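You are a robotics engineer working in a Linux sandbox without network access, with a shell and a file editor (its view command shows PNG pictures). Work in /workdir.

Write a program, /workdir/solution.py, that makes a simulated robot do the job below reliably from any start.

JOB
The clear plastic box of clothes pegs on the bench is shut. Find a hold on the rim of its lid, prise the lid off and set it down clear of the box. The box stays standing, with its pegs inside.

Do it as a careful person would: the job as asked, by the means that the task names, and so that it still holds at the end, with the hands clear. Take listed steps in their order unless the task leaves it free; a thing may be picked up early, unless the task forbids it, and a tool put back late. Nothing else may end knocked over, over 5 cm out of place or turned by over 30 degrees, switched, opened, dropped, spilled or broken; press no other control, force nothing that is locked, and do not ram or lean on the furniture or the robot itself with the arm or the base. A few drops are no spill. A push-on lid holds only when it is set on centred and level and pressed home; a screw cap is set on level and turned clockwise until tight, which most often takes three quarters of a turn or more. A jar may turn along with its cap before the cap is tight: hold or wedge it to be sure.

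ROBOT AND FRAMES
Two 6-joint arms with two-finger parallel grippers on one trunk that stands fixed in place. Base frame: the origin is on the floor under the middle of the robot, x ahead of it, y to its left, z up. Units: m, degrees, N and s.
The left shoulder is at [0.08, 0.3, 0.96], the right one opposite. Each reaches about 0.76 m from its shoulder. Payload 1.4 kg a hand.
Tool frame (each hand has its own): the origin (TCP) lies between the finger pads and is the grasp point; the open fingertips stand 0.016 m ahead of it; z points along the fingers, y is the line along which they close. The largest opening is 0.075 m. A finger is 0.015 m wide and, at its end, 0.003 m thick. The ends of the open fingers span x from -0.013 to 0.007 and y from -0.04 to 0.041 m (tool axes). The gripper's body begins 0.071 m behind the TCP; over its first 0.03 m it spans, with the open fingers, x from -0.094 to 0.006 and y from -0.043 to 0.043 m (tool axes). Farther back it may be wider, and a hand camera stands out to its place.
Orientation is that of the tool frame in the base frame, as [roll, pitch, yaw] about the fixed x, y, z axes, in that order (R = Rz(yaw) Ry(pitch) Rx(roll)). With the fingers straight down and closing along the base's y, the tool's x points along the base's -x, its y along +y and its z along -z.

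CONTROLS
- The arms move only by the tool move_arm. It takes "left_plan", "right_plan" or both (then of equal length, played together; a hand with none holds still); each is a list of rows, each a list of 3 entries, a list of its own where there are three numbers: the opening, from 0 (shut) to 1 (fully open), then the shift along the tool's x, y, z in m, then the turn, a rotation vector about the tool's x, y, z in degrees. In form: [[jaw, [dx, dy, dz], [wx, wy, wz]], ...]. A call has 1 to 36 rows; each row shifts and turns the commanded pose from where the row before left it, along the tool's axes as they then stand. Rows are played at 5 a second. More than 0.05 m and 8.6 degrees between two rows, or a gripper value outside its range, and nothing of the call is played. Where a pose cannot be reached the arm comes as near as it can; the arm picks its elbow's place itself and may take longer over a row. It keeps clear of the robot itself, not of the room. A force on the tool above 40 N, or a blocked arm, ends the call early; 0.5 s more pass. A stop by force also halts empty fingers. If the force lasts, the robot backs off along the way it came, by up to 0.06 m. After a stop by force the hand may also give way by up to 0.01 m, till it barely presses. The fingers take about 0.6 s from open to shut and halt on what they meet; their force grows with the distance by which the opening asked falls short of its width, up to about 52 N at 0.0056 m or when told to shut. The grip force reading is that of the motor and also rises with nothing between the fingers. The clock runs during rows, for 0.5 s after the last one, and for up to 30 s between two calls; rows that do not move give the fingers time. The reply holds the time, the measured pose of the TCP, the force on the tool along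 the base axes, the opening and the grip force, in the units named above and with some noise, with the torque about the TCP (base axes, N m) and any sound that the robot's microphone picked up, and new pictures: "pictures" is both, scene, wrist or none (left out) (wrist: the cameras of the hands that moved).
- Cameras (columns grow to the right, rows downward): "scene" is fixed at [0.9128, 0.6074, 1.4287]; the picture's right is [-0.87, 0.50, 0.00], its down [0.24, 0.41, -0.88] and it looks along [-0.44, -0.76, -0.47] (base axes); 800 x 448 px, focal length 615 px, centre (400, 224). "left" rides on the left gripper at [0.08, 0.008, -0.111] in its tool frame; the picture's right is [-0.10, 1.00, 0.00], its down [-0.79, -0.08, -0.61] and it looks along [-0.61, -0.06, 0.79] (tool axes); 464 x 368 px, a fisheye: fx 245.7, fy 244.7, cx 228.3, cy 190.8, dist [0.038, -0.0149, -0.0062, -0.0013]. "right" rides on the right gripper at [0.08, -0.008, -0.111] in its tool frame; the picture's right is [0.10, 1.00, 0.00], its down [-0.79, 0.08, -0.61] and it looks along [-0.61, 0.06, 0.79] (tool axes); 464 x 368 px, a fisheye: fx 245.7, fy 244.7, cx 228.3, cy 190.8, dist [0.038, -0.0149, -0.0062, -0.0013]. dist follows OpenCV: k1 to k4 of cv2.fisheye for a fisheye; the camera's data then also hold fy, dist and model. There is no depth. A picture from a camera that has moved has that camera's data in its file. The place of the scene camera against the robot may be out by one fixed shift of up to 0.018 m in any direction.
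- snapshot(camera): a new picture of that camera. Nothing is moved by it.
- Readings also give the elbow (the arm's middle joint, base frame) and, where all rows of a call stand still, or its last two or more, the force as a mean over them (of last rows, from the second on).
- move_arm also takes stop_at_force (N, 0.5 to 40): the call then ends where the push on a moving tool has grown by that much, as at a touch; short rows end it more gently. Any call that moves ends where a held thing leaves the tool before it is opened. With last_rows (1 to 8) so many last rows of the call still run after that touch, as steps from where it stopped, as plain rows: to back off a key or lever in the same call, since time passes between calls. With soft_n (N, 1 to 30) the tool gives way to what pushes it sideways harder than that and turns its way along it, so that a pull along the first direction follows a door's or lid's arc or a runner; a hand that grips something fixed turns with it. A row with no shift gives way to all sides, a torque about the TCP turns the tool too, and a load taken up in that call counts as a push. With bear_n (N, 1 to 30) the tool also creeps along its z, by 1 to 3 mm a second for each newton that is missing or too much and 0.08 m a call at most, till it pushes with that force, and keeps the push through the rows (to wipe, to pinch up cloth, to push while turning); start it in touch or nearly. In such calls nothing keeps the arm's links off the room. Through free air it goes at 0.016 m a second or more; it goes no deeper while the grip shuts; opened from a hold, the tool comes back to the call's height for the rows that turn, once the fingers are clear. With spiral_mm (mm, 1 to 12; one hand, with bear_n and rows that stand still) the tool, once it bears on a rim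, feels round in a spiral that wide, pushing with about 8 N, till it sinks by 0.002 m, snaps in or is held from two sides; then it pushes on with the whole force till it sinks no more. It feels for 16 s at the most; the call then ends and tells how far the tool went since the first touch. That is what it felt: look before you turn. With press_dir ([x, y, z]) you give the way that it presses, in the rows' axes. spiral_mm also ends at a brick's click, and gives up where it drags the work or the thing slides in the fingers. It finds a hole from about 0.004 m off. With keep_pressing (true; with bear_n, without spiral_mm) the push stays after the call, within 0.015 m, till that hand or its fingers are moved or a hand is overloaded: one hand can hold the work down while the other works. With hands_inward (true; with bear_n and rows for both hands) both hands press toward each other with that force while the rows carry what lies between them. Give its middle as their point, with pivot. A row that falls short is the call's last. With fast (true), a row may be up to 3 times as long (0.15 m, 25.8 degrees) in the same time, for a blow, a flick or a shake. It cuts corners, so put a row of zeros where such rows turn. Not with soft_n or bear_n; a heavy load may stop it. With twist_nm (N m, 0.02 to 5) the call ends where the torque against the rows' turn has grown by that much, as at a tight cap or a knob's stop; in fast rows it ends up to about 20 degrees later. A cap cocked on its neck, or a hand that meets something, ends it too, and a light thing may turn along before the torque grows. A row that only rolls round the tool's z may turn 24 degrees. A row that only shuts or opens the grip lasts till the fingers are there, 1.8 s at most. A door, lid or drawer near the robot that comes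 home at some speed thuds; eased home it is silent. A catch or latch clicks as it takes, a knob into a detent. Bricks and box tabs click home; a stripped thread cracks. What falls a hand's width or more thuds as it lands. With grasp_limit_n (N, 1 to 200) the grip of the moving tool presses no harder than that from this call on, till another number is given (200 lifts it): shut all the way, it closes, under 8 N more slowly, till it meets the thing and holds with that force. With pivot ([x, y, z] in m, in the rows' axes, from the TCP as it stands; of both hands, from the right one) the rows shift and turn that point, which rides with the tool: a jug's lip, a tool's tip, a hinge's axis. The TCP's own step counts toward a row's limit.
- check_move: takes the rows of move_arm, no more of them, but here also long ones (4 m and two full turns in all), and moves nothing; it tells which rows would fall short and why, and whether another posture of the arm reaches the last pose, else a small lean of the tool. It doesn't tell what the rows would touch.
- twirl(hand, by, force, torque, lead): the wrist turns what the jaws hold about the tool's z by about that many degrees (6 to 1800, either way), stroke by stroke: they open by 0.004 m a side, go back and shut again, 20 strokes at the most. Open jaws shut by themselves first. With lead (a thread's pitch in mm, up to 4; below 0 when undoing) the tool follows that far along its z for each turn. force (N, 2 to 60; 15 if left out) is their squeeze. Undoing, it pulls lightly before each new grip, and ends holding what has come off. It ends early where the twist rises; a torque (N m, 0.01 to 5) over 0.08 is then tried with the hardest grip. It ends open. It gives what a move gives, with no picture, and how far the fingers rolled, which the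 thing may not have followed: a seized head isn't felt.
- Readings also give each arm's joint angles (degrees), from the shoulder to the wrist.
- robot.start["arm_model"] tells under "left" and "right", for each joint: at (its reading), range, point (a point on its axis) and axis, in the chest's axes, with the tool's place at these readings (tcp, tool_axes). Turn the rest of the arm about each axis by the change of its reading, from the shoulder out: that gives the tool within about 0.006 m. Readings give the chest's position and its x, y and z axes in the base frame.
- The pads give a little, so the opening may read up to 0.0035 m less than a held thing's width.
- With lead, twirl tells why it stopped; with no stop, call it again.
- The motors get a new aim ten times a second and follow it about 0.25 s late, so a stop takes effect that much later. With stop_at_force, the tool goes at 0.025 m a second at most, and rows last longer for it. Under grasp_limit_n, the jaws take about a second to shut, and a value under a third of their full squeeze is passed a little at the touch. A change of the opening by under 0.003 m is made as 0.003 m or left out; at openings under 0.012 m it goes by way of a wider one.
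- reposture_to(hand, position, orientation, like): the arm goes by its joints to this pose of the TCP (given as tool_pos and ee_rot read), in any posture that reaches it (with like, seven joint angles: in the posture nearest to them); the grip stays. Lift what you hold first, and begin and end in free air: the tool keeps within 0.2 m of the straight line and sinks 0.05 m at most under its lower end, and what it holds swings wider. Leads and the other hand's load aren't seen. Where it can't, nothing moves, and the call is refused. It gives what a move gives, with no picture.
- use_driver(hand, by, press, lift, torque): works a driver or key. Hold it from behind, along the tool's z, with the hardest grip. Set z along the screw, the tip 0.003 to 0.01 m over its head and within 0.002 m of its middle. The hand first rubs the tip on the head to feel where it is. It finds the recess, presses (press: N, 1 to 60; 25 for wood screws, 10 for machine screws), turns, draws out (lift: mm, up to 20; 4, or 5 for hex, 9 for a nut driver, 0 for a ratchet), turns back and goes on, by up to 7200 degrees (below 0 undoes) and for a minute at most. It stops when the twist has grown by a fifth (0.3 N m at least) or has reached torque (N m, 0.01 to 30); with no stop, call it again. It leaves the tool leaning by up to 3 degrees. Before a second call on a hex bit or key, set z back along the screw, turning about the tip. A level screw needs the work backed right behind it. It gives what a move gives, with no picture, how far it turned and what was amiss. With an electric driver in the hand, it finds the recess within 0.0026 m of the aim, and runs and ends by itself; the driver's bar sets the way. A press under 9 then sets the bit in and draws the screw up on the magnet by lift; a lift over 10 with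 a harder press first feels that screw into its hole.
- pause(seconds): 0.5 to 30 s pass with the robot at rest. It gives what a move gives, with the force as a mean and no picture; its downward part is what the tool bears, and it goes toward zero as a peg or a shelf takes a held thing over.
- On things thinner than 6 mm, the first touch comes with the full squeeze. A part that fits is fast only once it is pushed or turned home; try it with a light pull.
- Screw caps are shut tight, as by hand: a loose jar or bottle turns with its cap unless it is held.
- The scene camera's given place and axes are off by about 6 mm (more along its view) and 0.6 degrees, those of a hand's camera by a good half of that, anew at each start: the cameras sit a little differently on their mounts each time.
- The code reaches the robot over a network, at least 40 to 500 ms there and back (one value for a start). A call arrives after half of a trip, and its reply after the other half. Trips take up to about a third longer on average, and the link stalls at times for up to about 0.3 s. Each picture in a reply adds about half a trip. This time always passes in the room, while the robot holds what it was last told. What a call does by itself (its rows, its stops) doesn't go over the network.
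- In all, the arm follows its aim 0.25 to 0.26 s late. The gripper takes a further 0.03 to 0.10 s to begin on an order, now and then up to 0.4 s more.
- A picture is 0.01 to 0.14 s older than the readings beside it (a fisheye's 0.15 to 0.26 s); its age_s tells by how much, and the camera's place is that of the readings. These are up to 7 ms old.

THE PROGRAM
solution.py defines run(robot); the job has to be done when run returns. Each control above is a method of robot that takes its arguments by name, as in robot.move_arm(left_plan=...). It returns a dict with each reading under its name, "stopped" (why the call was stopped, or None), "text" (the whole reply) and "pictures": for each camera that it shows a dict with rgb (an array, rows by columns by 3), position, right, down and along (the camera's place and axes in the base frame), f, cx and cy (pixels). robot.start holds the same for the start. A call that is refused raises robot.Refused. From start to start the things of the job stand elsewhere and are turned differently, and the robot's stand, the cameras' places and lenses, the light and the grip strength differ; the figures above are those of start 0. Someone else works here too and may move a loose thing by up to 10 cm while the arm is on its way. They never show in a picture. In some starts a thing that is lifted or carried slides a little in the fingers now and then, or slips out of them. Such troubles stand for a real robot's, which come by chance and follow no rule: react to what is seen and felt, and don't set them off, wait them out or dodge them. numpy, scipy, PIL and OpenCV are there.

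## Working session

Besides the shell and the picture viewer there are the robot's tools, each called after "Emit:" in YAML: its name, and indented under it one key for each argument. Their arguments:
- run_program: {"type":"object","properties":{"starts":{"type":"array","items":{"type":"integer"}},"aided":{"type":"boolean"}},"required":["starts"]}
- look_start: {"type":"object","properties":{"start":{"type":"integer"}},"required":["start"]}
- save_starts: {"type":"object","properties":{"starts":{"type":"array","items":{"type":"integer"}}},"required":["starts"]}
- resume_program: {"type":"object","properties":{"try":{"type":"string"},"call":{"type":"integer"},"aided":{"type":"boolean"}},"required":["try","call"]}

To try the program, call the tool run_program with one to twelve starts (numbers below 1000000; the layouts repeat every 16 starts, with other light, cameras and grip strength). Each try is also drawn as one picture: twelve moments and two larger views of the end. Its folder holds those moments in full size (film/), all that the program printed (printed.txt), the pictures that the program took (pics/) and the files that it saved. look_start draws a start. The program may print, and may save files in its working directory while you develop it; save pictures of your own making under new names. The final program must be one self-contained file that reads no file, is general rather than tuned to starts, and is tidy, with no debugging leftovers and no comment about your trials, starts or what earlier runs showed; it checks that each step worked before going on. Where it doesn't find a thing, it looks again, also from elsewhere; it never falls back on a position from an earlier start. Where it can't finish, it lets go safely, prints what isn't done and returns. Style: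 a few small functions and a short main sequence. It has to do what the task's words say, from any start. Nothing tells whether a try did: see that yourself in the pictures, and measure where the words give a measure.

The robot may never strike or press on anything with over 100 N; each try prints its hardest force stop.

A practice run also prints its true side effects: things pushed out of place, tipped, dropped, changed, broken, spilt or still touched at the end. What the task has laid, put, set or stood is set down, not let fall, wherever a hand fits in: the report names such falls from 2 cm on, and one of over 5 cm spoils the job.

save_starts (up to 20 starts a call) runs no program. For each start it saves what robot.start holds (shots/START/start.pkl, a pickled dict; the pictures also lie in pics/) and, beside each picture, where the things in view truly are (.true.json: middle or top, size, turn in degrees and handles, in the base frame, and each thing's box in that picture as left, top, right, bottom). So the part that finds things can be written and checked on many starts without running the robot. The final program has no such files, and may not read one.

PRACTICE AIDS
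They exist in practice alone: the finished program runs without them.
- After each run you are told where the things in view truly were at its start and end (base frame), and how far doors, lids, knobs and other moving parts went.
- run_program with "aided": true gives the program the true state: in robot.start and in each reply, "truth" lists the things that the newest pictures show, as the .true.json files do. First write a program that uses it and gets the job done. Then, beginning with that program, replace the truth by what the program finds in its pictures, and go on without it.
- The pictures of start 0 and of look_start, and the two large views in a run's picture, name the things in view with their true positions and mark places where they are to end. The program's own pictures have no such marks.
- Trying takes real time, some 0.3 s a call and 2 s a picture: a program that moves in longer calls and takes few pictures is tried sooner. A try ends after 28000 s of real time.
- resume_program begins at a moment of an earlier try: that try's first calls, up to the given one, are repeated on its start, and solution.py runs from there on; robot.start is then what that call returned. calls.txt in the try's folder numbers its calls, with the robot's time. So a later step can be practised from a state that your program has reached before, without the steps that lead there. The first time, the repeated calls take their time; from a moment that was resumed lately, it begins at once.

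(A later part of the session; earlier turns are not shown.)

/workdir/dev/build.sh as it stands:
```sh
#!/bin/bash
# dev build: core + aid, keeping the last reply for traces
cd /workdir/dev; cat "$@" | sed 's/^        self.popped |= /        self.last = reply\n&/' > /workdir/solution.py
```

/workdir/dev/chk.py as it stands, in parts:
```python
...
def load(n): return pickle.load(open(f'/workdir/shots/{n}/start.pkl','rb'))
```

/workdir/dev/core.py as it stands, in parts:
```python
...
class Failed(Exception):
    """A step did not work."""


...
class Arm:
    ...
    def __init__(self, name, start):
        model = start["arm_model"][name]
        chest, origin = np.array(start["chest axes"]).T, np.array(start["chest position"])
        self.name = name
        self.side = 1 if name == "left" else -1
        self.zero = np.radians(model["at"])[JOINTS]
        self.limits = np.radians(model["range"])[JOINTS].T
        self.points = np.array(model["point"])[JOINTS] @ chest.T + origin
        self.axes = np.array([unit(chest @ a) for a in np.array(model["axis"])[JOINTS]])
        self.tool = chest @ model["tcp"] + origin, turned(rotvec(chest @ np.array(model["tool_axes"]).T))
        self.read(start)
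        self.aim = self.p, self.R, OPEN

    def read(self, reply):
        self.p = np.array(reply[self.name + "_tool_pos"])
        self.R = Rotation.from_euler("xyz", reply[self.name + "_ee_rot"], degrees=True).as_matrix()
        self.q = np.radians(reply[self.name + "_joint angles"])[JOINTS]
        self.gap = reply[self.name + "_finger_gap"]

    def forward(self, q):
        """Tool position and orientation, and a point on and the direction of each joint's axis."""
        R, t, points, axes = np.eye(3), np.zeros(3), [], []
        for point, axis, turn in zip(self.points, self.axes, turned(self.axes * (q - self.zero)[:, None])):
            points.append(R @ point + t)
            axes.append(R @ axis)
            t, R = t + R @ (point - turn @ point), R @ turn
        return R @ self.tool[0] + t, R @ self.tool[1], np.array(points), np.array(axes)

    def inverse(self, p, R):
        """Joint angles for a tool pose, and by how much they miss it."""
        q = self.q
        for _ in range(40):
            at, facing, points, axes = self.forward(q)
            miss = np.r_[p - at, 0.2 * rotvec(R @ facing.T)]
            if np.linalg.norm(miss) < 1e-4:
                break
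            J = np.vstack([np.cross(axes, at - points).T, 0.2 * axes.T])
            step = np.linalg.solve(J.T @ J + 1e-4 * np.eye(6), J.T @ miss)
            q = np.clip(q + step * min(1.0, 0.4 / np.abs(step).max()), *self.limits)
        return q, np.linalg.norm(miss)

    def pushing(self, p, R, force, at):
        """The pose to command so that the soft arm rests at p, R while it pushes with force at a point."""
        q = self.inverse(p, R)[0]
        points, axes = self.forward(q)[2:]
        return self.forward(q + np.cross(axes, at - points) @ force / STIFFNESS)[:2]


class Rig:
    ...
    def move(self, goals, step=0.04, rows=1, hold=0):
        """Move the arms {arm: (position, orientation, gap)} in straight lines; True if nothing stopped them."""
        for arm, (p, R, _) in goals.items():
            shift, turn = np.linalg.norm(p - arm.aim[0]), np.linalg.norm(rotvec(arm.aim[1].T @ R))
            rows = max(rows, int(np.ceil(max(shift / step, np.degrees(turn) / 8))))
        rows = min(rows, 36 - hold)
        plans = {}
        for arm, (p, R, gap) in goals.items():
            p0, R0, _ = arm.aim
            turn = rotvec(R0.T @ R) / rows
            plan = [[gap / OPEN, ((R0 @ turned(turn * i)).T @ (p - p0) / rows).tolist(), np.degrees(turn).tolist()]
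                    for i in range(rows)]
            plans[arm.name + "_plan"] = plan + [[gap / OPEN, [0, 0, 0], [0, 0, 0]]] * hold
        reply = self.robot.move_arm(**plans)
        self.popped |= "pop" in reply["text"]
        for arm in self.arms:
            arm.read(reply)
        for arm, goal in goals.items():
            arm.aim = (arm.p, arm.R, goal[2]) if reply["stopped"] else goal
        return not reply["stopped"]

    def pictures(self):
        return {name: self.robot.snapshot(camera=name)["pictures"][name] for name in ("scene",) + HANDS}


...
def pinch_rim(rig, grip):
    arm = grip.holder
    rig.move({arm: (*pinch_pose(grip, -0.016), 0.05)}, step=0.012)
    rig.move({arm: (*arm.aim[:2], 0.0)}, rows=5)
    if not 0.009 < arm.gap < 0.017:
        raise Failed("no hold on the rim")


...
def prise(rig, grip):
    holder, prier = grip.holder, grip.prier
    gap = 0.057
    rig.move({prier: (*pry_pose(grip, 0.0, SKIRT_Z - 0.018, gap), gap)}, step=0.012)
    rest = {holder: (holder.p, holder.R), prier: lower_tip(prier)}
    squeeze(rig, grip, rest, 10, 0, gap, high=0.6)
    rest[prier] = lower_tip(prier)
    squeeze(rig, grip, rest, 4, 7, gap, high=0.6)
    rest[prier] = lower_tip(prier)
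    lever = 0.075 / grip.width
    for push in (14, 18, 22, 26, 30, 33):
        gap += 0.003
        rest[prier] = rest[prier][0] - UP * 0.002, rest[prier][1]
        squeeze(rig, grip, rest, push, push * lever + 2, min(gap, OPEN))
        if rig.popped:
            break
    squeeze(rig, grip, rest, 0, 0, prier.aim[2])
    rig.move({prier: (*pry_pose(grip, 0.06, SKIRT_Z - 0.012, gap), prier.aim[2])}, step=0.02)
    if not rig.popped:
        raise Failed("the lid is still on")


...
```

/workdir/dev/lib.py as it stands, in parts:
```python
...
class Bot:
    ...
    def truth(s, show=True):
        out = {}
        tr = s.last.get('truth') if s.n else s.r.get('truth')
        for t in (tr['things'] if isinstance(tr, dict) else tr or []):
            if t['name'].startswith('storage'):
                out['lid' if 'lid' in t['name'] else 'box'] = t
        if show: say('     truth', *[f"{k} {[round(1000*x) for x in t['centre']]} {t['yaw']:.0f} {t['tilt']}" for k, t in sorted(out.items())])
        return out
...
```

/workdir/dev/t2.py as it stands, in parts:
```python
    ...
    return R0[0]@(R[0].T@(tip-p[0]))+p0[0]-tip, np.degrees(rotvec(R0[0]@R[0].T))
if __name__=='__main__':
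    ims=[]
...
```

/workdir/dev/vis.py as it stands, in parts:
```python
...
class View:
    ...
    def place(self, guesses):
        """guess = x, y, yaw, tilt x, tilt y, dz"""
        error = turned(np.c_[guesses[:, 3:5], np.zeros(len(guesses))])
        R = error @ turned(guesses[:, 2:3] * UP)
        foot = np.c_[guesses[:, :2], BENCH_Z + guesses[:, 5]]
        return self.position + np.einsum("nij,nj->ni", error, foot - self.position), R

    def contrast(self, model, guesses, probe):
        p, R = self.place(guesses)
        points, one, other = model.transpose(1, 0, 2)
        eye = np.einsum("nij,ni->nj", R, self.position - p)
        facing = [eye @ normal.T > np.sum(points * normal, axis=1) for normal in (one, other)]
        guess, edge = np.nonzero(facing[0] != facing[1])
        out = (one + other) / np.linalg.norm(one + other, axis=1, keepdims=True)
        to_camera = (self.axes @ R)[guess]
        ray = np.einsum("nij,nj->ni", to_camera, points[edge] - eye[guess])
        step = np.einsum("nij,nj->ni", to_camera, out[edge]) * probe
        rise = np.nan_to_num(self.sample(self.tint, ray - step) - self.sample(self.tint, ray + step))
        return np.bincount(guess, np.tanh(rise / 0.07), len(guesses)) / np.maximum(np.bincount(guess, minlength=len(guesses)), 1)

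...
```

View /tmp/m.png

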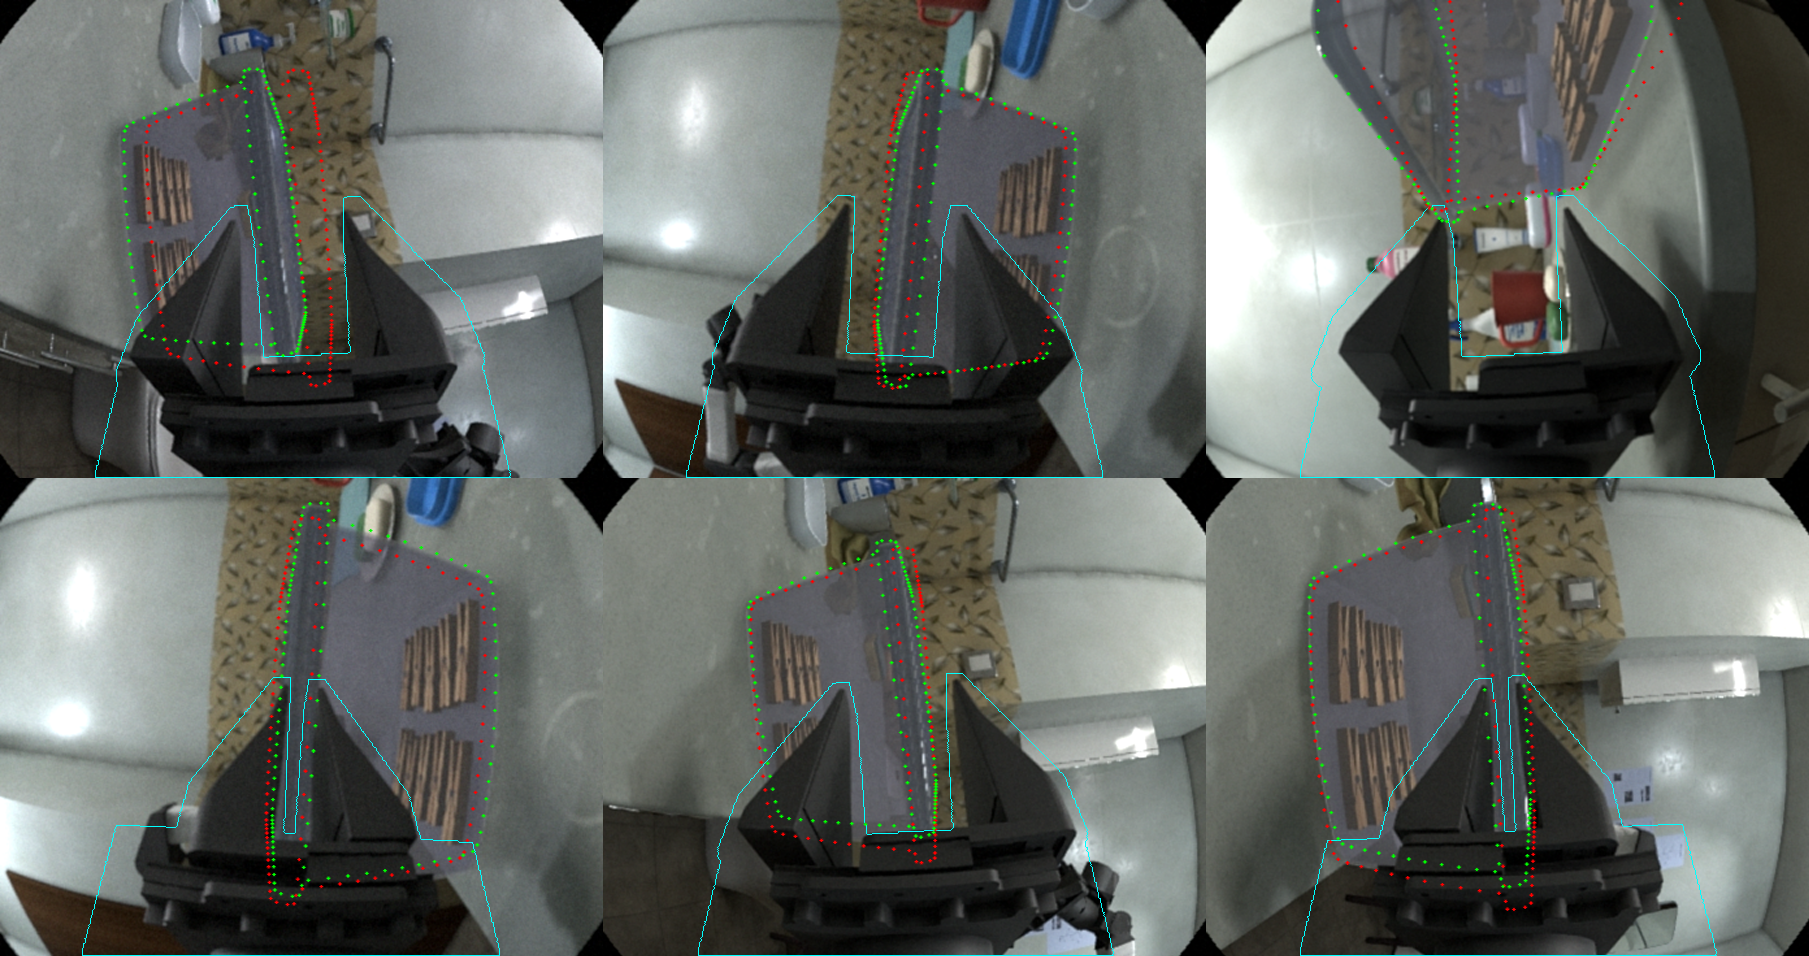

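```bash
cd /workdir; cp dev/core.py dev/core_old.py; cat > dev/main.py <<'EOF'
"""Prise the lid off the peg box and set it down on the bench, clear of the box.

One hand, the holder, pinches the lid's rim. The other, the prier, pushes on the opposite wall with its
lower fingertip and spreads its jaws, so that the upper finger lifts the rim while the wall is held down.
"""
import cv2
import numpy as np
from scipy.ndimage import map_coordinates
from scipy.spatial.transform import Rotation

HANDS = ("left", "right")
UP = np.array([0.0, 0.0, 1.0])

# The bench and the box, in metres.
BENCH_Z = 0.835
LID_SIZE = np.array([0.184, 0.236])
SKIRT_HEIGHT, LID_THICKNESS = 0.118, 0.013
SKIRT_Z = BENCH_Z + SKIRT_HEIGHT
OVERHANG = 0.007
WALL_LEAN = 0.1

# The robot.
OPEN = 0.075
JOINTS = [0, 1, 3, 4, 5, 6]
STIFFNESS = np.array([80.0, 80.0, 80.0, 10.0, 10.0, 10.0])
FINGER = [(0.016, -0.013, 0.003), (-0.02, -0.04, 0.012), (-0.05, -0.08, 0.024), (-0.071, -0.094, 0.024)]


class Failed(Exception):
    """A step did not work."""


# ---------------------------------------------------------------- geometry

def unit(v):
    return np.asarray(v, float) / np.linalg.norm(v)


def heading(degrees):
    return np.array([np.cos(np.radians(degrees)), np.sin(np.radians(degrees)), 0.0])


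def bearing(v):
    return np.degrees(np.arctan2(v[1], v[0]))


def turned(rotvec):
    return Rotation.from_rotvec(rotvec).as_matrix()


def rotvec(R):
    return Rotation.from_matrix(R).as_rotvec()


def frame(direction, dip, x):
    """Tool orientation with the fingers along a level direction, dipped by degrees, and the camera towards x."""
    z = unit(direction) * np.cos(np.radians(dip)) - UP * np.sin(np.radians(dip))
    x = unit(x - z * (x @ z))
    return np.column_stack([x, np.cross(z, x), z])


def dipped(R, degrees):
    return turned(unit(np.cross(UP, R[:, 2])) * np.radians(degrees)) @ R


# ---------------------------------------------------------------- the robot

class Arm:
    """One arm: its kinematics, its last readings, their error, and the pose it was last told."""

    def __init__(self, name, start):
        model = start["arm_model"][name]
        chest, origin = np.array(start["chest axes"]).T, np.array(start["chest position"])
        self.name = name
        self.side = 1 if name == "left" else -1
        self.zero = np.radians(model["at"])[JOINTS]
        self.limits = np.radians(model["range"])[JOINTS].T
        self.points = np.array(model["point"])[JOINTS] @ chest.T + origin
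        self.axes = np.array([unit(chest @ a) for a in np.array(model["axis"])[JOINTS]])
        self.tool = chest @ model["tcp"] + origin, turned(rotvec(chest @ np.array(model["tool_axes"]).T))
        self.offset, self.tilt = np.zeros(3), np.eye(3)
        self.read(start)
        self.aim = self.p, self.R, OPEN

    def read(self, reply):
        self.p = np.array(reply[self.name + "_tool_pos"])
        self.R = Rotation.from_euler("xyz", reply[self.name + "_ee_rot"], degrees=True).as_matrix()
        self.q = np.radians(reply[self.name + "_joint angles"])[JOINTS]
        self.gap = reply[self.name + "_finger_gap"]

    def rebase(self):
        """Count further moves from where the unloaded tool has come to rest."""
        self.aim = self.p, self.R, self.aim[2]

    def corrected(self, p, R):
        """What the readings say when the tool truly is at p, R."""
        return p + self.offset, self.tilt @ R

    def forward(self, q):
        """Tool position and orientation, and a point on and the direction of each joint's axis."""
        R, t, points, axes = np.eye(3), np.zeros(3), [], []
        for point, axis, turn in zip(self.points, self.axes, turned(self.axes * (q - self.zero)[:, None])):
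            points.append(R @ point + t)
            axes.append(R @ axis)
            t, R = t + R @ (point - turn @ point), R @ turn
        return R @ self.tool[0] + t, R @ self.tool[1], np.array(points), np.array(axes)

    def inverse(self, p, R):
        """Joint angles for a tool pose, and by how much they miss it."""
        q = self.q
        for _ in range(40):
            at, facing, points, axes = self.forward(q)
            miss = np.r_[p - at, 0.2 * rotvec(R @ facing.T)]
            if np.linalg.norm(miss) < 1e-4:
                break
            J = np.vstack([np.cross(axes, at - points).T, 0.2 * axes.T])
            step = np.linalg.solve(J.T @ J + 1e-4 * np.eye(6), J.T @ miss)
            q = np.clip(q + step * min(1.0, 0.4 / np.abs(step).max()), *self.limits)
        return q, np.linalg.norm(miss)

    def pushing(self, p, R, force, at):
        """The pose to command so that the soft arm rests at p, R while it pushes with force at a point."""
        q = self.inverse(p, R)[0]
        points, axes = self.forward(q)[2:]
        return self.forward(np.clip(q + np.cross(axes, at - points) @ force / STIFFNESS, *self.limits))[:2]


class Rig:
    """Both arms, moved through absolute poses, and the cameras."""

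    def __init__(self, robot):
        self.robot = robot
        self.arms = [Arm(name, robot.start) for name in HANDS]
        self.popped = False

    def move(self, goals, step=0.04, rows=1, hold=0):
        """Move the arms {arm: (position, orientation, gap)} in straight lines; True if nothing stopped them."""
        for arm, (p, R, _) in goals.items():
            shift, turn = np.linalg.norm(p - arm.aim[0]), np.linalg.norm(rotvec(arm.aim[1].T @ R))
            rows = max(rows, int(np.ceil(max(shift / step, np.degrees(turn) / 8))))
        rows = min(rows, 36 - hold)
        plans = {}
        for arm, (p, R, gap) in goals.items():
            p0, R0, _ = arm.aim
            turn = rotvec(R0.T @ R) / rows
            plan = [[gap / OPEN, ((R0 @ turned(turn * i)).T @ (p - p0) / rows).tolist(), np.degrees(turn).tolist()]
                    for i in range(rows)]
            plans[arm.name + "_plan"] = plan + [[gap / OPEN, [0, 0, 0], [0, 0, 0]]] * hold
        reply = self.robot.move_arm(**plans)
        self.popped |= "pop" in reply["text"]
        for arm in self.arms:
            arm.read(reply)
        for arm, goal in goals.items():
            arm.aim = (arm.p, arm.R, goal[2]) if reply["stopped"] else goal
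        return not reply["stopped"]

    def view(self, arm=None):
        """A new picture from an arm's camera, or from the scene camera."""
        name = arm.name if arm else "scene"
        reply = self.robot.snapshot(camera=name)
        if arm:
            arm.read(reply)
        return View(reply["pictures"][name], arm)


# ---------------------------------------------------------------- seeing

def block(lower, upper):
    """Points on the edges of a round-cornered block, each with the normals of the two faces that meet there.

    lower and upper give its two ends as (width, length, corner radius, height).
    """
    angles = np.radians(np.add.outer([0, 90, 180, 270], [0, 30, 60, 90])).ravel()
    corners = np.repeat([[1, 1], [-1, 1], [-1, -1], [1, -1]], 4, axis=0)
    low, high = (np.c_[corners * (np.array([w, l]) / 2 - r) + r * np.c_[np.cos(angles), np.sin(angles)], [z] * 16]
                 for w, l, r, z in (lower, upper))
    walls = [unit(np.cross(low[i] - low[i - 1], high[i] - low[i])) for i in range(16)]
    samples = []
    for i in range(16):
        for a, b, other in ((low[i - 1], low[i], -UP), (high[i - 1], high[i], UP), (low[i - 1], high[i - 1], walls[i - 1])):
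            count = int(np.ceil(np.linalg.norm(b - a) / 0.012))
            samples += [(a + (b - a) * (k + 0.5) / count, walls[i], other) for k in range(count)]
    return np.array(samples)


def lid_at(height):
    return block((*LID_SIZE, 0.022, height), (*LID_SIZE - 0.005, 0.02, height + LID_THICKNESS))


OPEN_BOX = block((0.147, 0.199, 0.014, 0.0), (0.171, 0.222, 0.021, 0.124))
SHUT_BOX = np.concatenate([OPEN_BOX[OPEN_BOX[:, 0, 2] < SKIRT_HEIGHT], lid_at(SKIRT_HEIGHT)])
LOOSE_LID = lid_at(0.0)


class View:
    """A picture in which the clear plastic is found by its outline: it tints what lies behind it violet.

    A guess is (x, y, yaw) of a model on the bench, then the camera's errors: tilts about x and y, and height.
    """

    def __init__(self, picture, arm):
        self.picture, self.arm = picture, arm
        self.position = np.array(picture["position"])
        self.axes = np.array([picture["right"], picture["down"], picture["along"]])
        self.doubt = np.array([0.05, 0.05, 0.012] if arm else [0.01, 0.01, 0.012])
        self.colour = np.log(cv2.GaussianBlur(picture["rgb"].astype(np.float32), (0, 0), 1.0) + 12)
        if arm:
            self.colour[self.own_hand()] = np.nan
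        self.tint = self.colour[..., 2] - self.colour[..., 1]

    def pixels(self, rays):
        """Rows and columns at which directions in the camera's axes are seen."""
        x, y, z = rays.T
        picture = self.picture
        scale = 1 / np.maximum(z, 1e-3)
        if self.arm:
            r = np.hypot(x, y) + 1e-9
            angle = np.minimum(np.arctan2(r, z), 1.4)
            scale = angle * np.polyval([*picture["dist"][::-1], 1], angle ** 2) / r
        return picture["cy"] + picture.get("fy", picture["f"]) * y * scale, picture["cx"] + picture["f"] * x * scale

    def sample(self, image, rays):
        return map_coordinates(image, self.pixels(rays), order=1, cval=np.nan)

    def own_hand(self):
        arm, mask = self.arm, np.zeros(self.colour.shape[:2], np.uint8)
        finger = np.array([[x, arm.gap / 2 + y, z] for z, back, thick in FINGER for x in (back, 0.007) for y in (0, thick)])
        palm = np.array([[x, y, z] for x in (-0.094, 0.006) for y in (-0.045, 0.045) for z in (-0.071, -0.13)])
        for part in (finger, finger * [1, -1, 1], palm):
            rows, columns = self.pixels((part @ arm.R.T + arm.p - self.position) @ self.axes.T)
            cv2.fillConvexPoly(mask, cv2.convexHull(np.c_[columns, rows].astype(np.int32)), 1)
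        return cv2.dilate(mask, np.ones((7, 7), np.uint8)) > 0

    def place(self, guesses):
        """Where each guess puts the model in the frame of the camera's given place: its foot and its axes."""
        tilt = turned(np.c_[guesses[:, 3:5], np.zeros(len(guesses))])
        foot = np.c_[guesses[:, :2], BENCH_Z + guesses[:, 5]]
        return self.position + np.einsum("nij,nj->ni", tilt, foot - self.position), tilt @ turned(guesses[:, 2:3] * UP)

    def contrast(self, model, guesses, probe, unseen, tint):
        """How well (up to 1) the tint falls off across each guess's outline; hidden parts count as unseen."""
        foot, R = self.place(guesses)
        points, one, other = model.transpose(1, 0, 2)
        eye = np.einsum("nij,ni->nj", R, self.position - foot)
        facing = [eye @ normal.T > np.sum(points * normal, axis=1) for normal in (one, other)]
        guess, edge = np.nonzero(facing[0] != facing[1])
        outward = (one + other) / np.linalg.norm(one + other, axis=1, keepdims=True)
        to_camera = (self.axes @ R)[guess]
        ray = np.einsum("nij,nj->ni", to_camera, points[edge] - eye[guess])
        step = np.einsum("nij,nj->ni", to_camera, outward[edge]) * probe
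        fall = np.nan_to_num(np.tanh((self.sample(tint, ray - step) - self.sample(tint, ray + step)) / 0.07), nan=unseen)
        return np.bincount(guess, fall, len(guesses)) / np.maximum(np.bincount(guess, minlength=len(guesses)), 1)

    def refine(self, model, guess, seed=0):
        """Improve a guess by a random search that narrows as it goes; gives it with its score."""
        random = np.random.default_rng(seed)
        spread = np.diag(np.r_[0.012, 0.012, 0.12, self.doubt * 0.7] ** 2)
        pixel = np.linalg.norm(self.position - [*guess[:2], BENCH_Z]) / self.picture["f"]
        for narrowed in np.linspace(0, 1, 24):
            tries = random.multivariate_normal(guess, spread, 250)
            score = self.contrast(model, tries, 0.012 * (1.5 * pixel / 0.012) ** narrowed, 0.7 * narrowed ** 0.5, self.tint)
            best = tries[np.argsort(0.003 * np.sum((tries[:, 3:] / self.doubt) ** 2, axis=1) - score)[:30]]
            spread = 0.4 * spread + 0.6 * (best - guess).T @ (best - guess) / len(best)
            guess = best.mean(axis=0)
        return guess, self.contrast(model, guess[None], 2.5 * pixel, 0.4, self.tint)[0]

    def search(self, model, middle=(0.63, 0.03), reach=(0.16, 0.38)):
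        """The best guess for a model within reach of a place on the bench, with its score."""
        xs, ys = (np.arange(m - r, m + r + 0.001, 0.02) for m, r in zip(middle, reach))
        grid = np.stack(np.meshgrid(xs, ys, np.radians(np.arange(0, 180, 15)), 0, 0, 0), -1).reshape(-1, 6)
        score = self.contrast(model, grid, 0.014, 0.0, self.tint)
        found = []
        for _ in range(4):
            guess = grid[np.argmax(score)]
            found.append(self.refine(model, guess))
            alike = np.abs(np.sin(grid[:, 2] - guess[2])) < 0.6
            score[alike & (np.linalg.norm(grid[:, :2] - guess[:2], axis=1) < 0.05)] = -1
        return max(found, key=lambda f: f[1])


# ---------------------------------------------------------------- poses

class Grip:
    """How the hands take the box. across points from the prier's wall to the holder's, along away from the robot."""

    def __init__(self, rig, box):
        self.centre = np.array([box[0], box[1], 0.0])
        best = 90 + 1.1 * bearing(box)
        quarters = np.round((np.degrees(box[2]) - best) / 90)
        off = np.degrees(box[2]) - best - 90 * quarters
        self.side = 1 if off > 0 else -1
        self.holder, self.prier = rig.arms[::self.side]
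        self.crosswise = np.radians(90 * quarters)
        self.width = LID_SIZE[int(quarters) % 2]
        self.best = best
        self.face(best + off)

    def face(self, degrees):
        self.azimuth = degrees
        self.skew = (degrees - self.best) * self.side
        self.across = self.side * heading(degrees)
        self.along = heading(degrees - 90)

    def guess(self):
        return np.array([*self.centre[:2], np.radians(self.azimuth) + self.crosswise, 0, 0, 0])


def look_pose(arm):
    return np.array([0.39, 0.33 * arm.side, 1.12]), frame(heading(-30 * arm.side), 58, -UP), OPEN


def pinch_pose(grip):
    """The holder's pose with its fingers above and below the rim, their slanting edges along the wall."""
    R = frame(-grip.across + grip.along * np.tan(np.radians(33)), 3, grip.along)
    tip = grip.centre + grip.across * (grip.width / 2 - OVERHANG) + UP * (SKIRT_Z + LID_THICKNESS / 2)
    return tip - R @ [-0.009, 0, 0.016], R


def pry_pose(grip, gap):
    """The prier's pose with both fingertips at the wall, the upper one right under the rim."""
    slant = np.radians(np.clip(26 + 1.2 * grip.skew, 25, 50))
    R = frame(grip.across + grip.along * np.tan(slant), 0, grip.across + UP * WALL_LEAN)
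    tip = grip.centre - grip.across * (grip.width / 2 - OVERHANG) - grip.along * 0.02 + UP * (SKIRT_Z - 0.004)
    return tip - R @ fingertip(R, gap, 1), R


def fingertip(R, gap, upper):
    """The corner of the prier's upper (1) or lower (-1) fingertip that meets the wall, in the tool's frame."""
    return np.array([0.005, upper * np.sign(R[2, 1]) * gap / 2, 0.016])


def hover_pose(p, R, outward):
    """A pose short of a working pose, from which the hand's camera sees the box."""
    return p - R[:, 2] * 0.04 + outward * 0.04 + UP * 0.035, dipped(R, 9), OPEN


# ---------------------------------------------------------------- steps

def find_box(rig):
    rig.move({arm: look_pose(arm) for arm in rig.arms}, hold=1)
    views = [rig.view(arm) for arm in (None, *rig.arms)]
    found = [view.search(SHUT_BOX) for view in views]
    log_look(views, found)
    return max(found, key=lambda f: f[1] + 0.1 * (f is found[0]))[0]


def sight(rig, arm, grip):
    """Measure the box from close by, and with it the error of the arm's readings."""
    view = rig.view(arm)
    guess, score = max((view.refine(SHUT_BOX, grip.guess(), seed) for seed in range(3)), key=lambda f: f[1])
    log_sight(view, guess, score)
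    grip.centre[:2] = guess[:2]
    grip.face(np.degrees(guess[2] - grip.crosswise))
    arm.tilt = turned([*guess[3:5], 0])
    lever = arm.p + arm.R[:, 2] * 0.05 - view.position
    arm.offset = arm.tilt @ lever - lever + UP * guess[5]
    arm.rebase()


def pinch_rim(rig, grip):
    arm = grip.holder
    p, R, gap = hover_pose(*pinch_pose(grip), grip.across)
    rig.move({arm: (p, R, gap)}, hold=2)
    sight(rig, arm, grip)
    p, R = arm.corrected(*pinch_pose(grip))
    p = p - UP * 0.005
    rig.move({arm: (p + grip.across * 0.025, R, 0.045)}, step=0.02, hold=1)
    trace(rig, grip, "short", p + grip.across * 0.025)
    arm.rebase()
    rig.move({arm: (p - grip.across * 0.009, R, 0.045)}, step=0.01)
    rig.move({arm: (p - grip.across * 0.013, R, 0.0)}, rows=5)
    trace(rig, grip, "pinched", p)
    if not 0.009 < arm.gap < 0.017:
        raise Failed("no hold on the rim")
    rig.move({arm: (p + UP * 0.003, R, 0.0)}, step=0.008)


def turn_box(rig, grip, degrees):
    """Turn the box on the spot by its lid."""
    arm = grip.holder
    p, R, _ = arm.aim
    middle = grip.centre + arm.offset
    for part in np.linspace(0, degrees, int(np.ceil(abs(degrees) / 20)) + 1)[1:]:
        turn = turned(UP * np.radians(part))
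        rig.move({arm: (middle + turn @ (p - middle), turn @ R, 0.0)}, step=0.008)
    grip.face(grip.azimuth + degrees)


def squeeze(rig, grip, rest, push, lift, gap, low):
    """The prier pushes on the wall, as if at low under its upper fingertip, and lifts; the holder bears against it."""
    holder, prier = grip.holder, grip.prier
    (hp, hR), (tip, R) = rest[holder], rest[prier]
    if push:
        now = prier.p + prier.R @ fingertip(prier.R, prier.gap, 1)
        tip = tip + grip.across * np.clip((now - tip) @ grip.across, -0.03, 0.03)
    force = grip.across * push + UP * lift
    goals = {prier: (*prier.pushing(tip - R @ fingertip(R, gap, 1), R, prier.tilt @ force, tip - UP * low), gap),
             holder: (*holder.pushing(hp, hR, holder.tilt @ -force, hp + hR @ [-0.025, 0, 0]), 0.0)}
    ok = rig.move(goals, step=0.012, rows=3, hold=1)
    trace(rig, grip, f"N{push:.0f} U{lift:.0f} g{gap * 1000:.0f}")
    return ok


def prise(rig, grip):
    holder, prier = grip.holder, grip.prier
    gap = 0.06
    rig.move({prier: hover_pose(*pry_pose(grip, gap), -grip.across)}, hold=2)
    sight(rig, prier, grip)
    p, R = prier.corrected(*pry_pose(grip, gap))
    short = p - grip.across * 0.025 - UP * 0.009
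    rig.move({prier: (short, R, gap)}, step=0.02, hold=1)
    trace(rig, grip, "short", short, prier)
    prier.rebase()
    rig.move({prier: (p - UP * 0.009, R, gap)}, step=0.012)
    tip = p + R @ fingertip(R, gap, 1)
    rest = {holder: holder.aim[:2], prier: (tip - UP * 0.009, R)}
    squeeze(rig, grip, rest, 8, 0, gap, gap / 2)
    rest[prier] = tip + UP * 0.003, R
    squeeze(rig, grip, rest, 5, 5, gap, gap / 2)
    for push, gap in ((15, 0.064), (22, 0.068), (28, 0.0715), (33, OPEN)):
        squeeze(rig, grip, rest, push, push * OPEN / grip.width + 2, gap, gap + 0.006)
        if rig.popped:
            break
    squeeze(rig, grip, rest, 0, 0, gap, 0)
    rig.move({prier: hover_pose(*prier.corrected(*pry_pose(grip, OPEN)), -grip.across)}, step=0.02)
    rig.move({prier: look_pose(prier)})
    trace(rig, grip, "released")
    if not rig.popped:
        raise Failed("the lid is still on")


def set_down(rig, grip):
    arm = grip.holder
    p, R, _ = arm.aim
    rig.move({arm: (p + UP * 0.04, R, 0.0)}, step=0.012)
    trace(rig, grip, "lifted")
    spot = np.array([0.63, grip.centre[1] + grip.side * 0.28, 0.0])
    turn = turned(UP * np.radians(bearing(spot - [0, 0.3 * grip.side, 0]) - 10 * grip.side - bearing(R[:, 2])))
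    p, R = spot + turn @ (p - grip.centre), turn @ R
    rig.move({arm: (p + UP * 0.04, R, 0.0)}, step=0.025)
    trace(rig, grip, "carried")
    low = np.array([p[0], p[1], BENCH_Z + 0.042 + arm.offset[2]])
    rig.move({arm: (low, dipped(R, 13), 0.0)}, step=0.015, hold=1)
    trace(rig, grip, "low", low)
    rig.move({arm: (low + UP * 0.003, dipped(R, 20), OPEN)}, rows=5)
    trace(rig, grip, "open")
    rig.move({arm: (arm.aim[0] - unit(R[:, 2] * [1, 1, 0]) * 0.05, arm.aim[1], OPEN)}, step=0.008)
    trace(rig, grip, "out")


def run(robot):
    rig = Rig(robot)
    try:
        grip = Grip(rig, find_box(rig))
        pinch_rim(rig, grip)
        turn = (np.clip(grip.skew, 0, 7) - grip.skew) * grip.side
        turn_box(rig, grip, turn)
        trace(rig, grip, f"turned {turn:.0f} w{grip.width} {grip.holder.name}")
        prise(rig, grip)
        turn_box(rig, grip, -turn)
        trace(rig, grip, "back")
        set_down(rig, grip)
        rig.move({arm: look_pose(arm) for arm in rig.arms}, hold=1)
        log_end([rig.view(arm) for arm in (None, *rig.arms)])
    except Failed as why:
        say("FAILED", why)
    dump()
EOF
cat > dev/aid.py <<'EOF'
import pickle, copy
SHOTS = []; TRUTH = {}
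def say(*a):
    with open('say.txt', 'a') as f: print(*a, file=f)
def things(reply):
    tr = reply.get('truth'); tr = tr['things'] if isinstance(tr, dict) else tr or []
    return {('lid' if 'lid' in t['name'] else 'box'): t for t in tr if t['name'].startswith('storage')}
def brief(t): return ' '.join(f"{k} {[round(1000*x) for x in v['centre']]} {v['yaw']:.0f} t{v['tilt']}" for k, v in sorted(t.items()))
_view = Rig.view
def _view2(self, arm=None):
    snap = self.robot.snapshot; got = []
    name = arm.name if arm else 'scene'
    reply = snap(camera=name)
    if arm: arm.read(reply)
    v = View(reply['pictures'][name], arm); v.truth = things(reply); v.tool = arm and (arm.p, arm.R, arm.gap); v.name = name
    return v
Rig.view = _view2
def keep(tag, v): SHOTS.append(dict(tag=tag, name=v.name, pic=v.picture, truth=v.truth, tool=v.tool))
def err(v, g, s):
    t = v.truth.get('box')
    e = f"{np.round((g[:2]-t['centre'][:2])*1000)} {(np.degrees(g[2])-t['yaw']+90)%180-90:.1f}" if t else f"at {np.round(g[:2]*1000)} {np.degrees(g[2]):.0f}"
    return f"{v.name} s{s:.2f} e{e} tilt{np.degrees(g[3:5]).round(1)} dz{g[5]*1000:.0f}"
def log_look(views, found):
    for v in views: keep('look', v)
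    say('look', brief(views[0].truth), ' | '.join(err(v, *f) for v, f in zip(views, found)))
def log_sight(v, g, s): keep('sight', v); say('sight', err(v, g, s))
def log_end(views):
    for v in views: keep('end', v)
def trace(rig, grip, tag, want=None, arm=None):
    if tag[0] == 'N':
        r = rig.last; a = grip.prier; R = a.tilt.T @ a.R; tip = a.p - a.offset + R @ fingertip(R, a.gap, 1); F = np.array(r[a.name + '_ft_force']); G = np.array(r[grip.holder.name + '_ft_force'])
        s = f"n{(tip-grip.centre)@grip.across*1000:.0f} t{(tip-grip.centre)@grip.along*1000:.0f} z{tip[2]*1000:.0f} lean {-np.degrees(np.arcsin(R[:,1]@grip.across))*np.sign(R[2,1]):.1f} gap {a.gap*1000:.1f}/{r[a.name+'_grasp_force']:.0f} F {-F@grip.across:.0f},{-F@grip.along:.0f},{-F[2]:.0f} B {G@grip.across:.0f},{G[2]:.0f} {'POP' if rig.popped else ''}"
    else:
        a = arm or grip.holder
        s = f"gap {grip.holder.gap*1000:.1f} " + ('' if want is None else f"off {np.round((a.p-want)*1000)} ")
        if tag != 'short' and 'truth' in rig.last: s += brief(things(rig.robot.snapshot(camera='scene')))
    say(tag, s, (rig.last['stopped'] or '')[:90], *[l for l in rig.last['text'].split('\n') if 'short' in l or 'heard' in l])
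def dump(): pickle.dump(SHOTS, open('shots.pkl', 'wb'))
EOF
cat > dev/mock.py <<'EOF'
"""kinematic mock: checks reach and clearances of all commanded free poses"""
import pickle, sys, importlib.util, numpy as np, inspect
from scipy.spatial.transform import Rotation as Rot
spec = importlib.util.spec_from_file_location('sol', '/workdir/solution.py'); S = importlib.util.module_from_spec(spec); spec.loader.exec_module(S)
ST = pickle.load(open('/workdir/shots/15/start.pkl', 'rb'))
def handpts(gap):
    P = []
    for s in (-1, 1):
        for z, x, th in ((0.016, -0.013, .003), (-0.019, -0.04, .01), (-0.039, -0.06, .018), (-0.059, -0.094, .024)):
            for xx in (x, 0.007): P += [[xx, s * gap / 2, z], [xx, s * (gap / 2 + th), z]]
        for z in (-0.071, -0.1):
            for xx in (-0.094, 0.006): P.append([xx, s * 0.043, z])
        for z in (-0.13, -0.17, -0.22):
            for xx in (-0.085, -0.005): P.append([xx, s * 0.04, z])
        for z in (-0.105, -0.135):
            for xx in (0.06, 0.1): P.append([xx, s * 0.025, z])
    return np.array(P)
class Mock:
    def __init__(s, box):
        s.start = ST; s.box = np.array(box, float); s.arms = {h: S.Arm(h, ST) for h in S.HANDS}; s.cmd = {h: [a.p, a.R] for h, a in s.arms.items()}; s.gap = dict(left=.075, right=.075); s.issues = []; s.n = 0
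    def reply(s):
        r = dict(stopped=None, text='pop')
        for h, a in s.arms.items():
            q = np.zeros(7); q[S.JOINTS] = np.degrees(a.q)
            r.update({h + '_tool_pos': s.cmd[h][0], h + '_ee_rot': Rot.from_matrix(s.cmd[h][1]).as_euler('xyz', degrees=True), h + '_joint angles': q, h + '_finger_gap': s.gap[h] or 0.013})
        return r
    def move_arm(s, **kw):
        s.n += 1; fr = inspect.stack()[2]; fn = f'{fr.function}:{fr.lineno}'
        for h, a in s.arms.items():
            worst = 0; clear = 1; low = 1; wq = None
            def clearance():
                P = s.cmd[h][0] + handpts(s.gap[h]) @ s.cmd[h][1].T
                L = (P - [*s.box[:2], 0.9]) @ S.turned(S.UP * np.radians(s.box[2])); D = np.abs(L) - [0.092 - .022, 0.118 - .022, 0.066]
                dxy = np.linalg.norm(np.maximum(D[:, :2], 0), axis=1) - 0.022
                return np.maximum(dxy, D[:, 2]).min(), (P[:, 2] - 0.835 + 1.0 * (P[:, 0] < 0.44)).min()
            c0 = clearance()[0]
            for jaw, d, w in kw.get(h + '_plan', []):
                assert np.linalg.norm(d) <= 0.05 and np.linalg.norm(w) <= 8.6 and 0 <= jaw <= 1
                p, R = s.cmd[h]; s.cmd[h] = [p + R @ d, R @ S.turned(np.radians(w))]; s.gap[h] = jaw * 0.075
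                a.q, e = a.inverse(*s.cmd[h])
                if e > worst: worst, wq = e, a.q
                c, l = clearance(); clear = min(clear, c); low = min(low, l)
            if worst > 0.002: s.issues.append(f'{fn}:{h[0]} ik {worst*1000:.0f} q{np.degrees(wq).round().astype(int).tolist()}')
            if clear < 0.045 and clear < min(c0, clearance()[0]) - 0.004 and s.gap[h]: s.issues.append(f'{fn}:{h[0]} box {clear*1000:.0f}')
            if low < -0.004: s.issues.append(f'{fn}:{h[0]} bench {low*1000:.0f}')
        return s.reply()
def test(box):
    m = Mock(box); S.say = S.trace = S.log_end = lambda *a: None; S.dump = lambda: None; S.Rig.view = lambda *a: None
    def find_box(rig, *a):
        rig.move({arm: S.look_pose(arm) for arm in rig.arms}); return np.array([*m.box[:2], np.radians(m.box[2])])
    S.find_box = find_box; S.sight = lambda *a: True
    tb = S.turn_box
    def turn_box(rig, grip, d): tb(rig, grip, d); m.box[2] += d
    S.turn_box = turn_box; S.squeeze = lambda *a, **k: True; S.run(m); S.turn_box = tb
    return m.issues
if __name__ == '__main__':
    import json, glob
    if len(sys.argv) > 1:
        for x in (.55, .68):
            for y in (-.2, 0, .2):
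                for off in (1, 25, 44):
                    print(x, y, off, test([x, y, 90 + 1.1 * np.degrees(np.arctan2(y, x)) + off + 90 * int(sys.argv[1])]))
    else:
      for n in range(16):
        b = [x for x in json.load(open(glob.glob(f'/workdir/shots/{n}/pics/*scene*.true.json')[0]))['things'] if x['name'] == 'storage box'][0]
        print(n, b['centre'][:2], b['yaw'], test([*b['centre'][:2], b['yaw']]))
EOF
dev/build.sh main.py aid.py; python3 dev/mock.py; python3 dev/mock.py 1
```

```text
0 [0.609, -0.072] 122.0 []
1 [0.616, 0.006] -15.0 []
2 [0.59, 0.149] 104.0 []
3 [0.564, -0.076] -11.0 []
4 [0.586, -0.089] 112.0 []
5 [0.583, -0.004] -119.0 []
6 [0.601, -0.016] -70.0 []
7 [0.665, -0.1] -93.0 []
8 [0.581, 0.037] -166.0 []
9 [0.583, 0.19] -33.0 []
10 [0.617, -0.063] 98.0 []
11 [0.663, -0.084] -87.0 []
12 [0.593, 0.051] -151.0 []
13 [0.597, 0.148] 178.0 []
14 [0.605, -0.108] -38.0 []
15 [0.56, 0.026] 0.0 []
0.55 -0.2 1 []
0.55 -0.2 25 []
0.55 -0.2 44 []
0.55 0 1 []
0.55 0 25 []
0.55 0 44 []
0.55 0.2 1 []
0.55 0.2 25 ['pinch_rim:368:l ik 15 q[3, 15, 169, -88, 83, -92]', 'pinch_rim:371:l ik 11 q[4, 16, 167, -88, 84, -92]']
0.55 0.2 44 []
0.68 -0.2 1 ['pinch_rim:371:l ik 4 q[23, 87, 18, -10, 39, -96]', 'pinch_rim:372:l ik 4 q[23, 87, 19, -11, 40, -96]', 'pinch_rim:376:l ik 4 q[23, 87, 17, -10, 39, -96]', 'set_down:436:l ik 6 q[22, 81, 21, -7, 38, -96]']
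0.68 -0.2 25 []
0.68 -0.2 44 []
0.68 0 1 []
0.68 0 25 []
0.68 0 44 []
0.68 0.2 1 ['prise:408:r ik 61 q[11, 81, 25, 3, 23, 84]', 'prise:412:r ik 71 q[15, 90, 25, -24, 27, 101]', 'prise:415:r ik 71 q[16, 90, 25, -24, 27, 101]', 'prise:426:r ik 66 q[16, 88, 25, -19, 27, 98]', 'prise:427:r ik 47 q[9, 77, 25, 21, 23, 66]']
0.68 0.2 25 ['prise:408:r ik 72 q[11, 81, 25, 2, 25, 83]', 'prise:412:r ik 82 q[15, 90, 25, -23, 28, 99]', 'prise:415:r ik 81 q[16, 90, 25, -23, 29, 99]', 'prise:426:r ik 75 q[16, 88, 25, -19, 29, 96]', 'prise:427:r ik 55 q[9, 78, 25, 18, 25, 67]']
0.68 0.2 44 ['prise:408:r ik 72 q[11, 81, 25, 2, 25, 83]', 'prise:412:r ik 82 q[15, 90, 25, -23, 28, 99]', 'prise:415:r ik 81 q[16, 90, 25, -23, 29, 99]', 'prise:426:r ik 75 q[16, 88, 25, -19, 29, 96]', 'prise:427:r ik 55 q[9, 78, 25, 18, 25, 67]']
```

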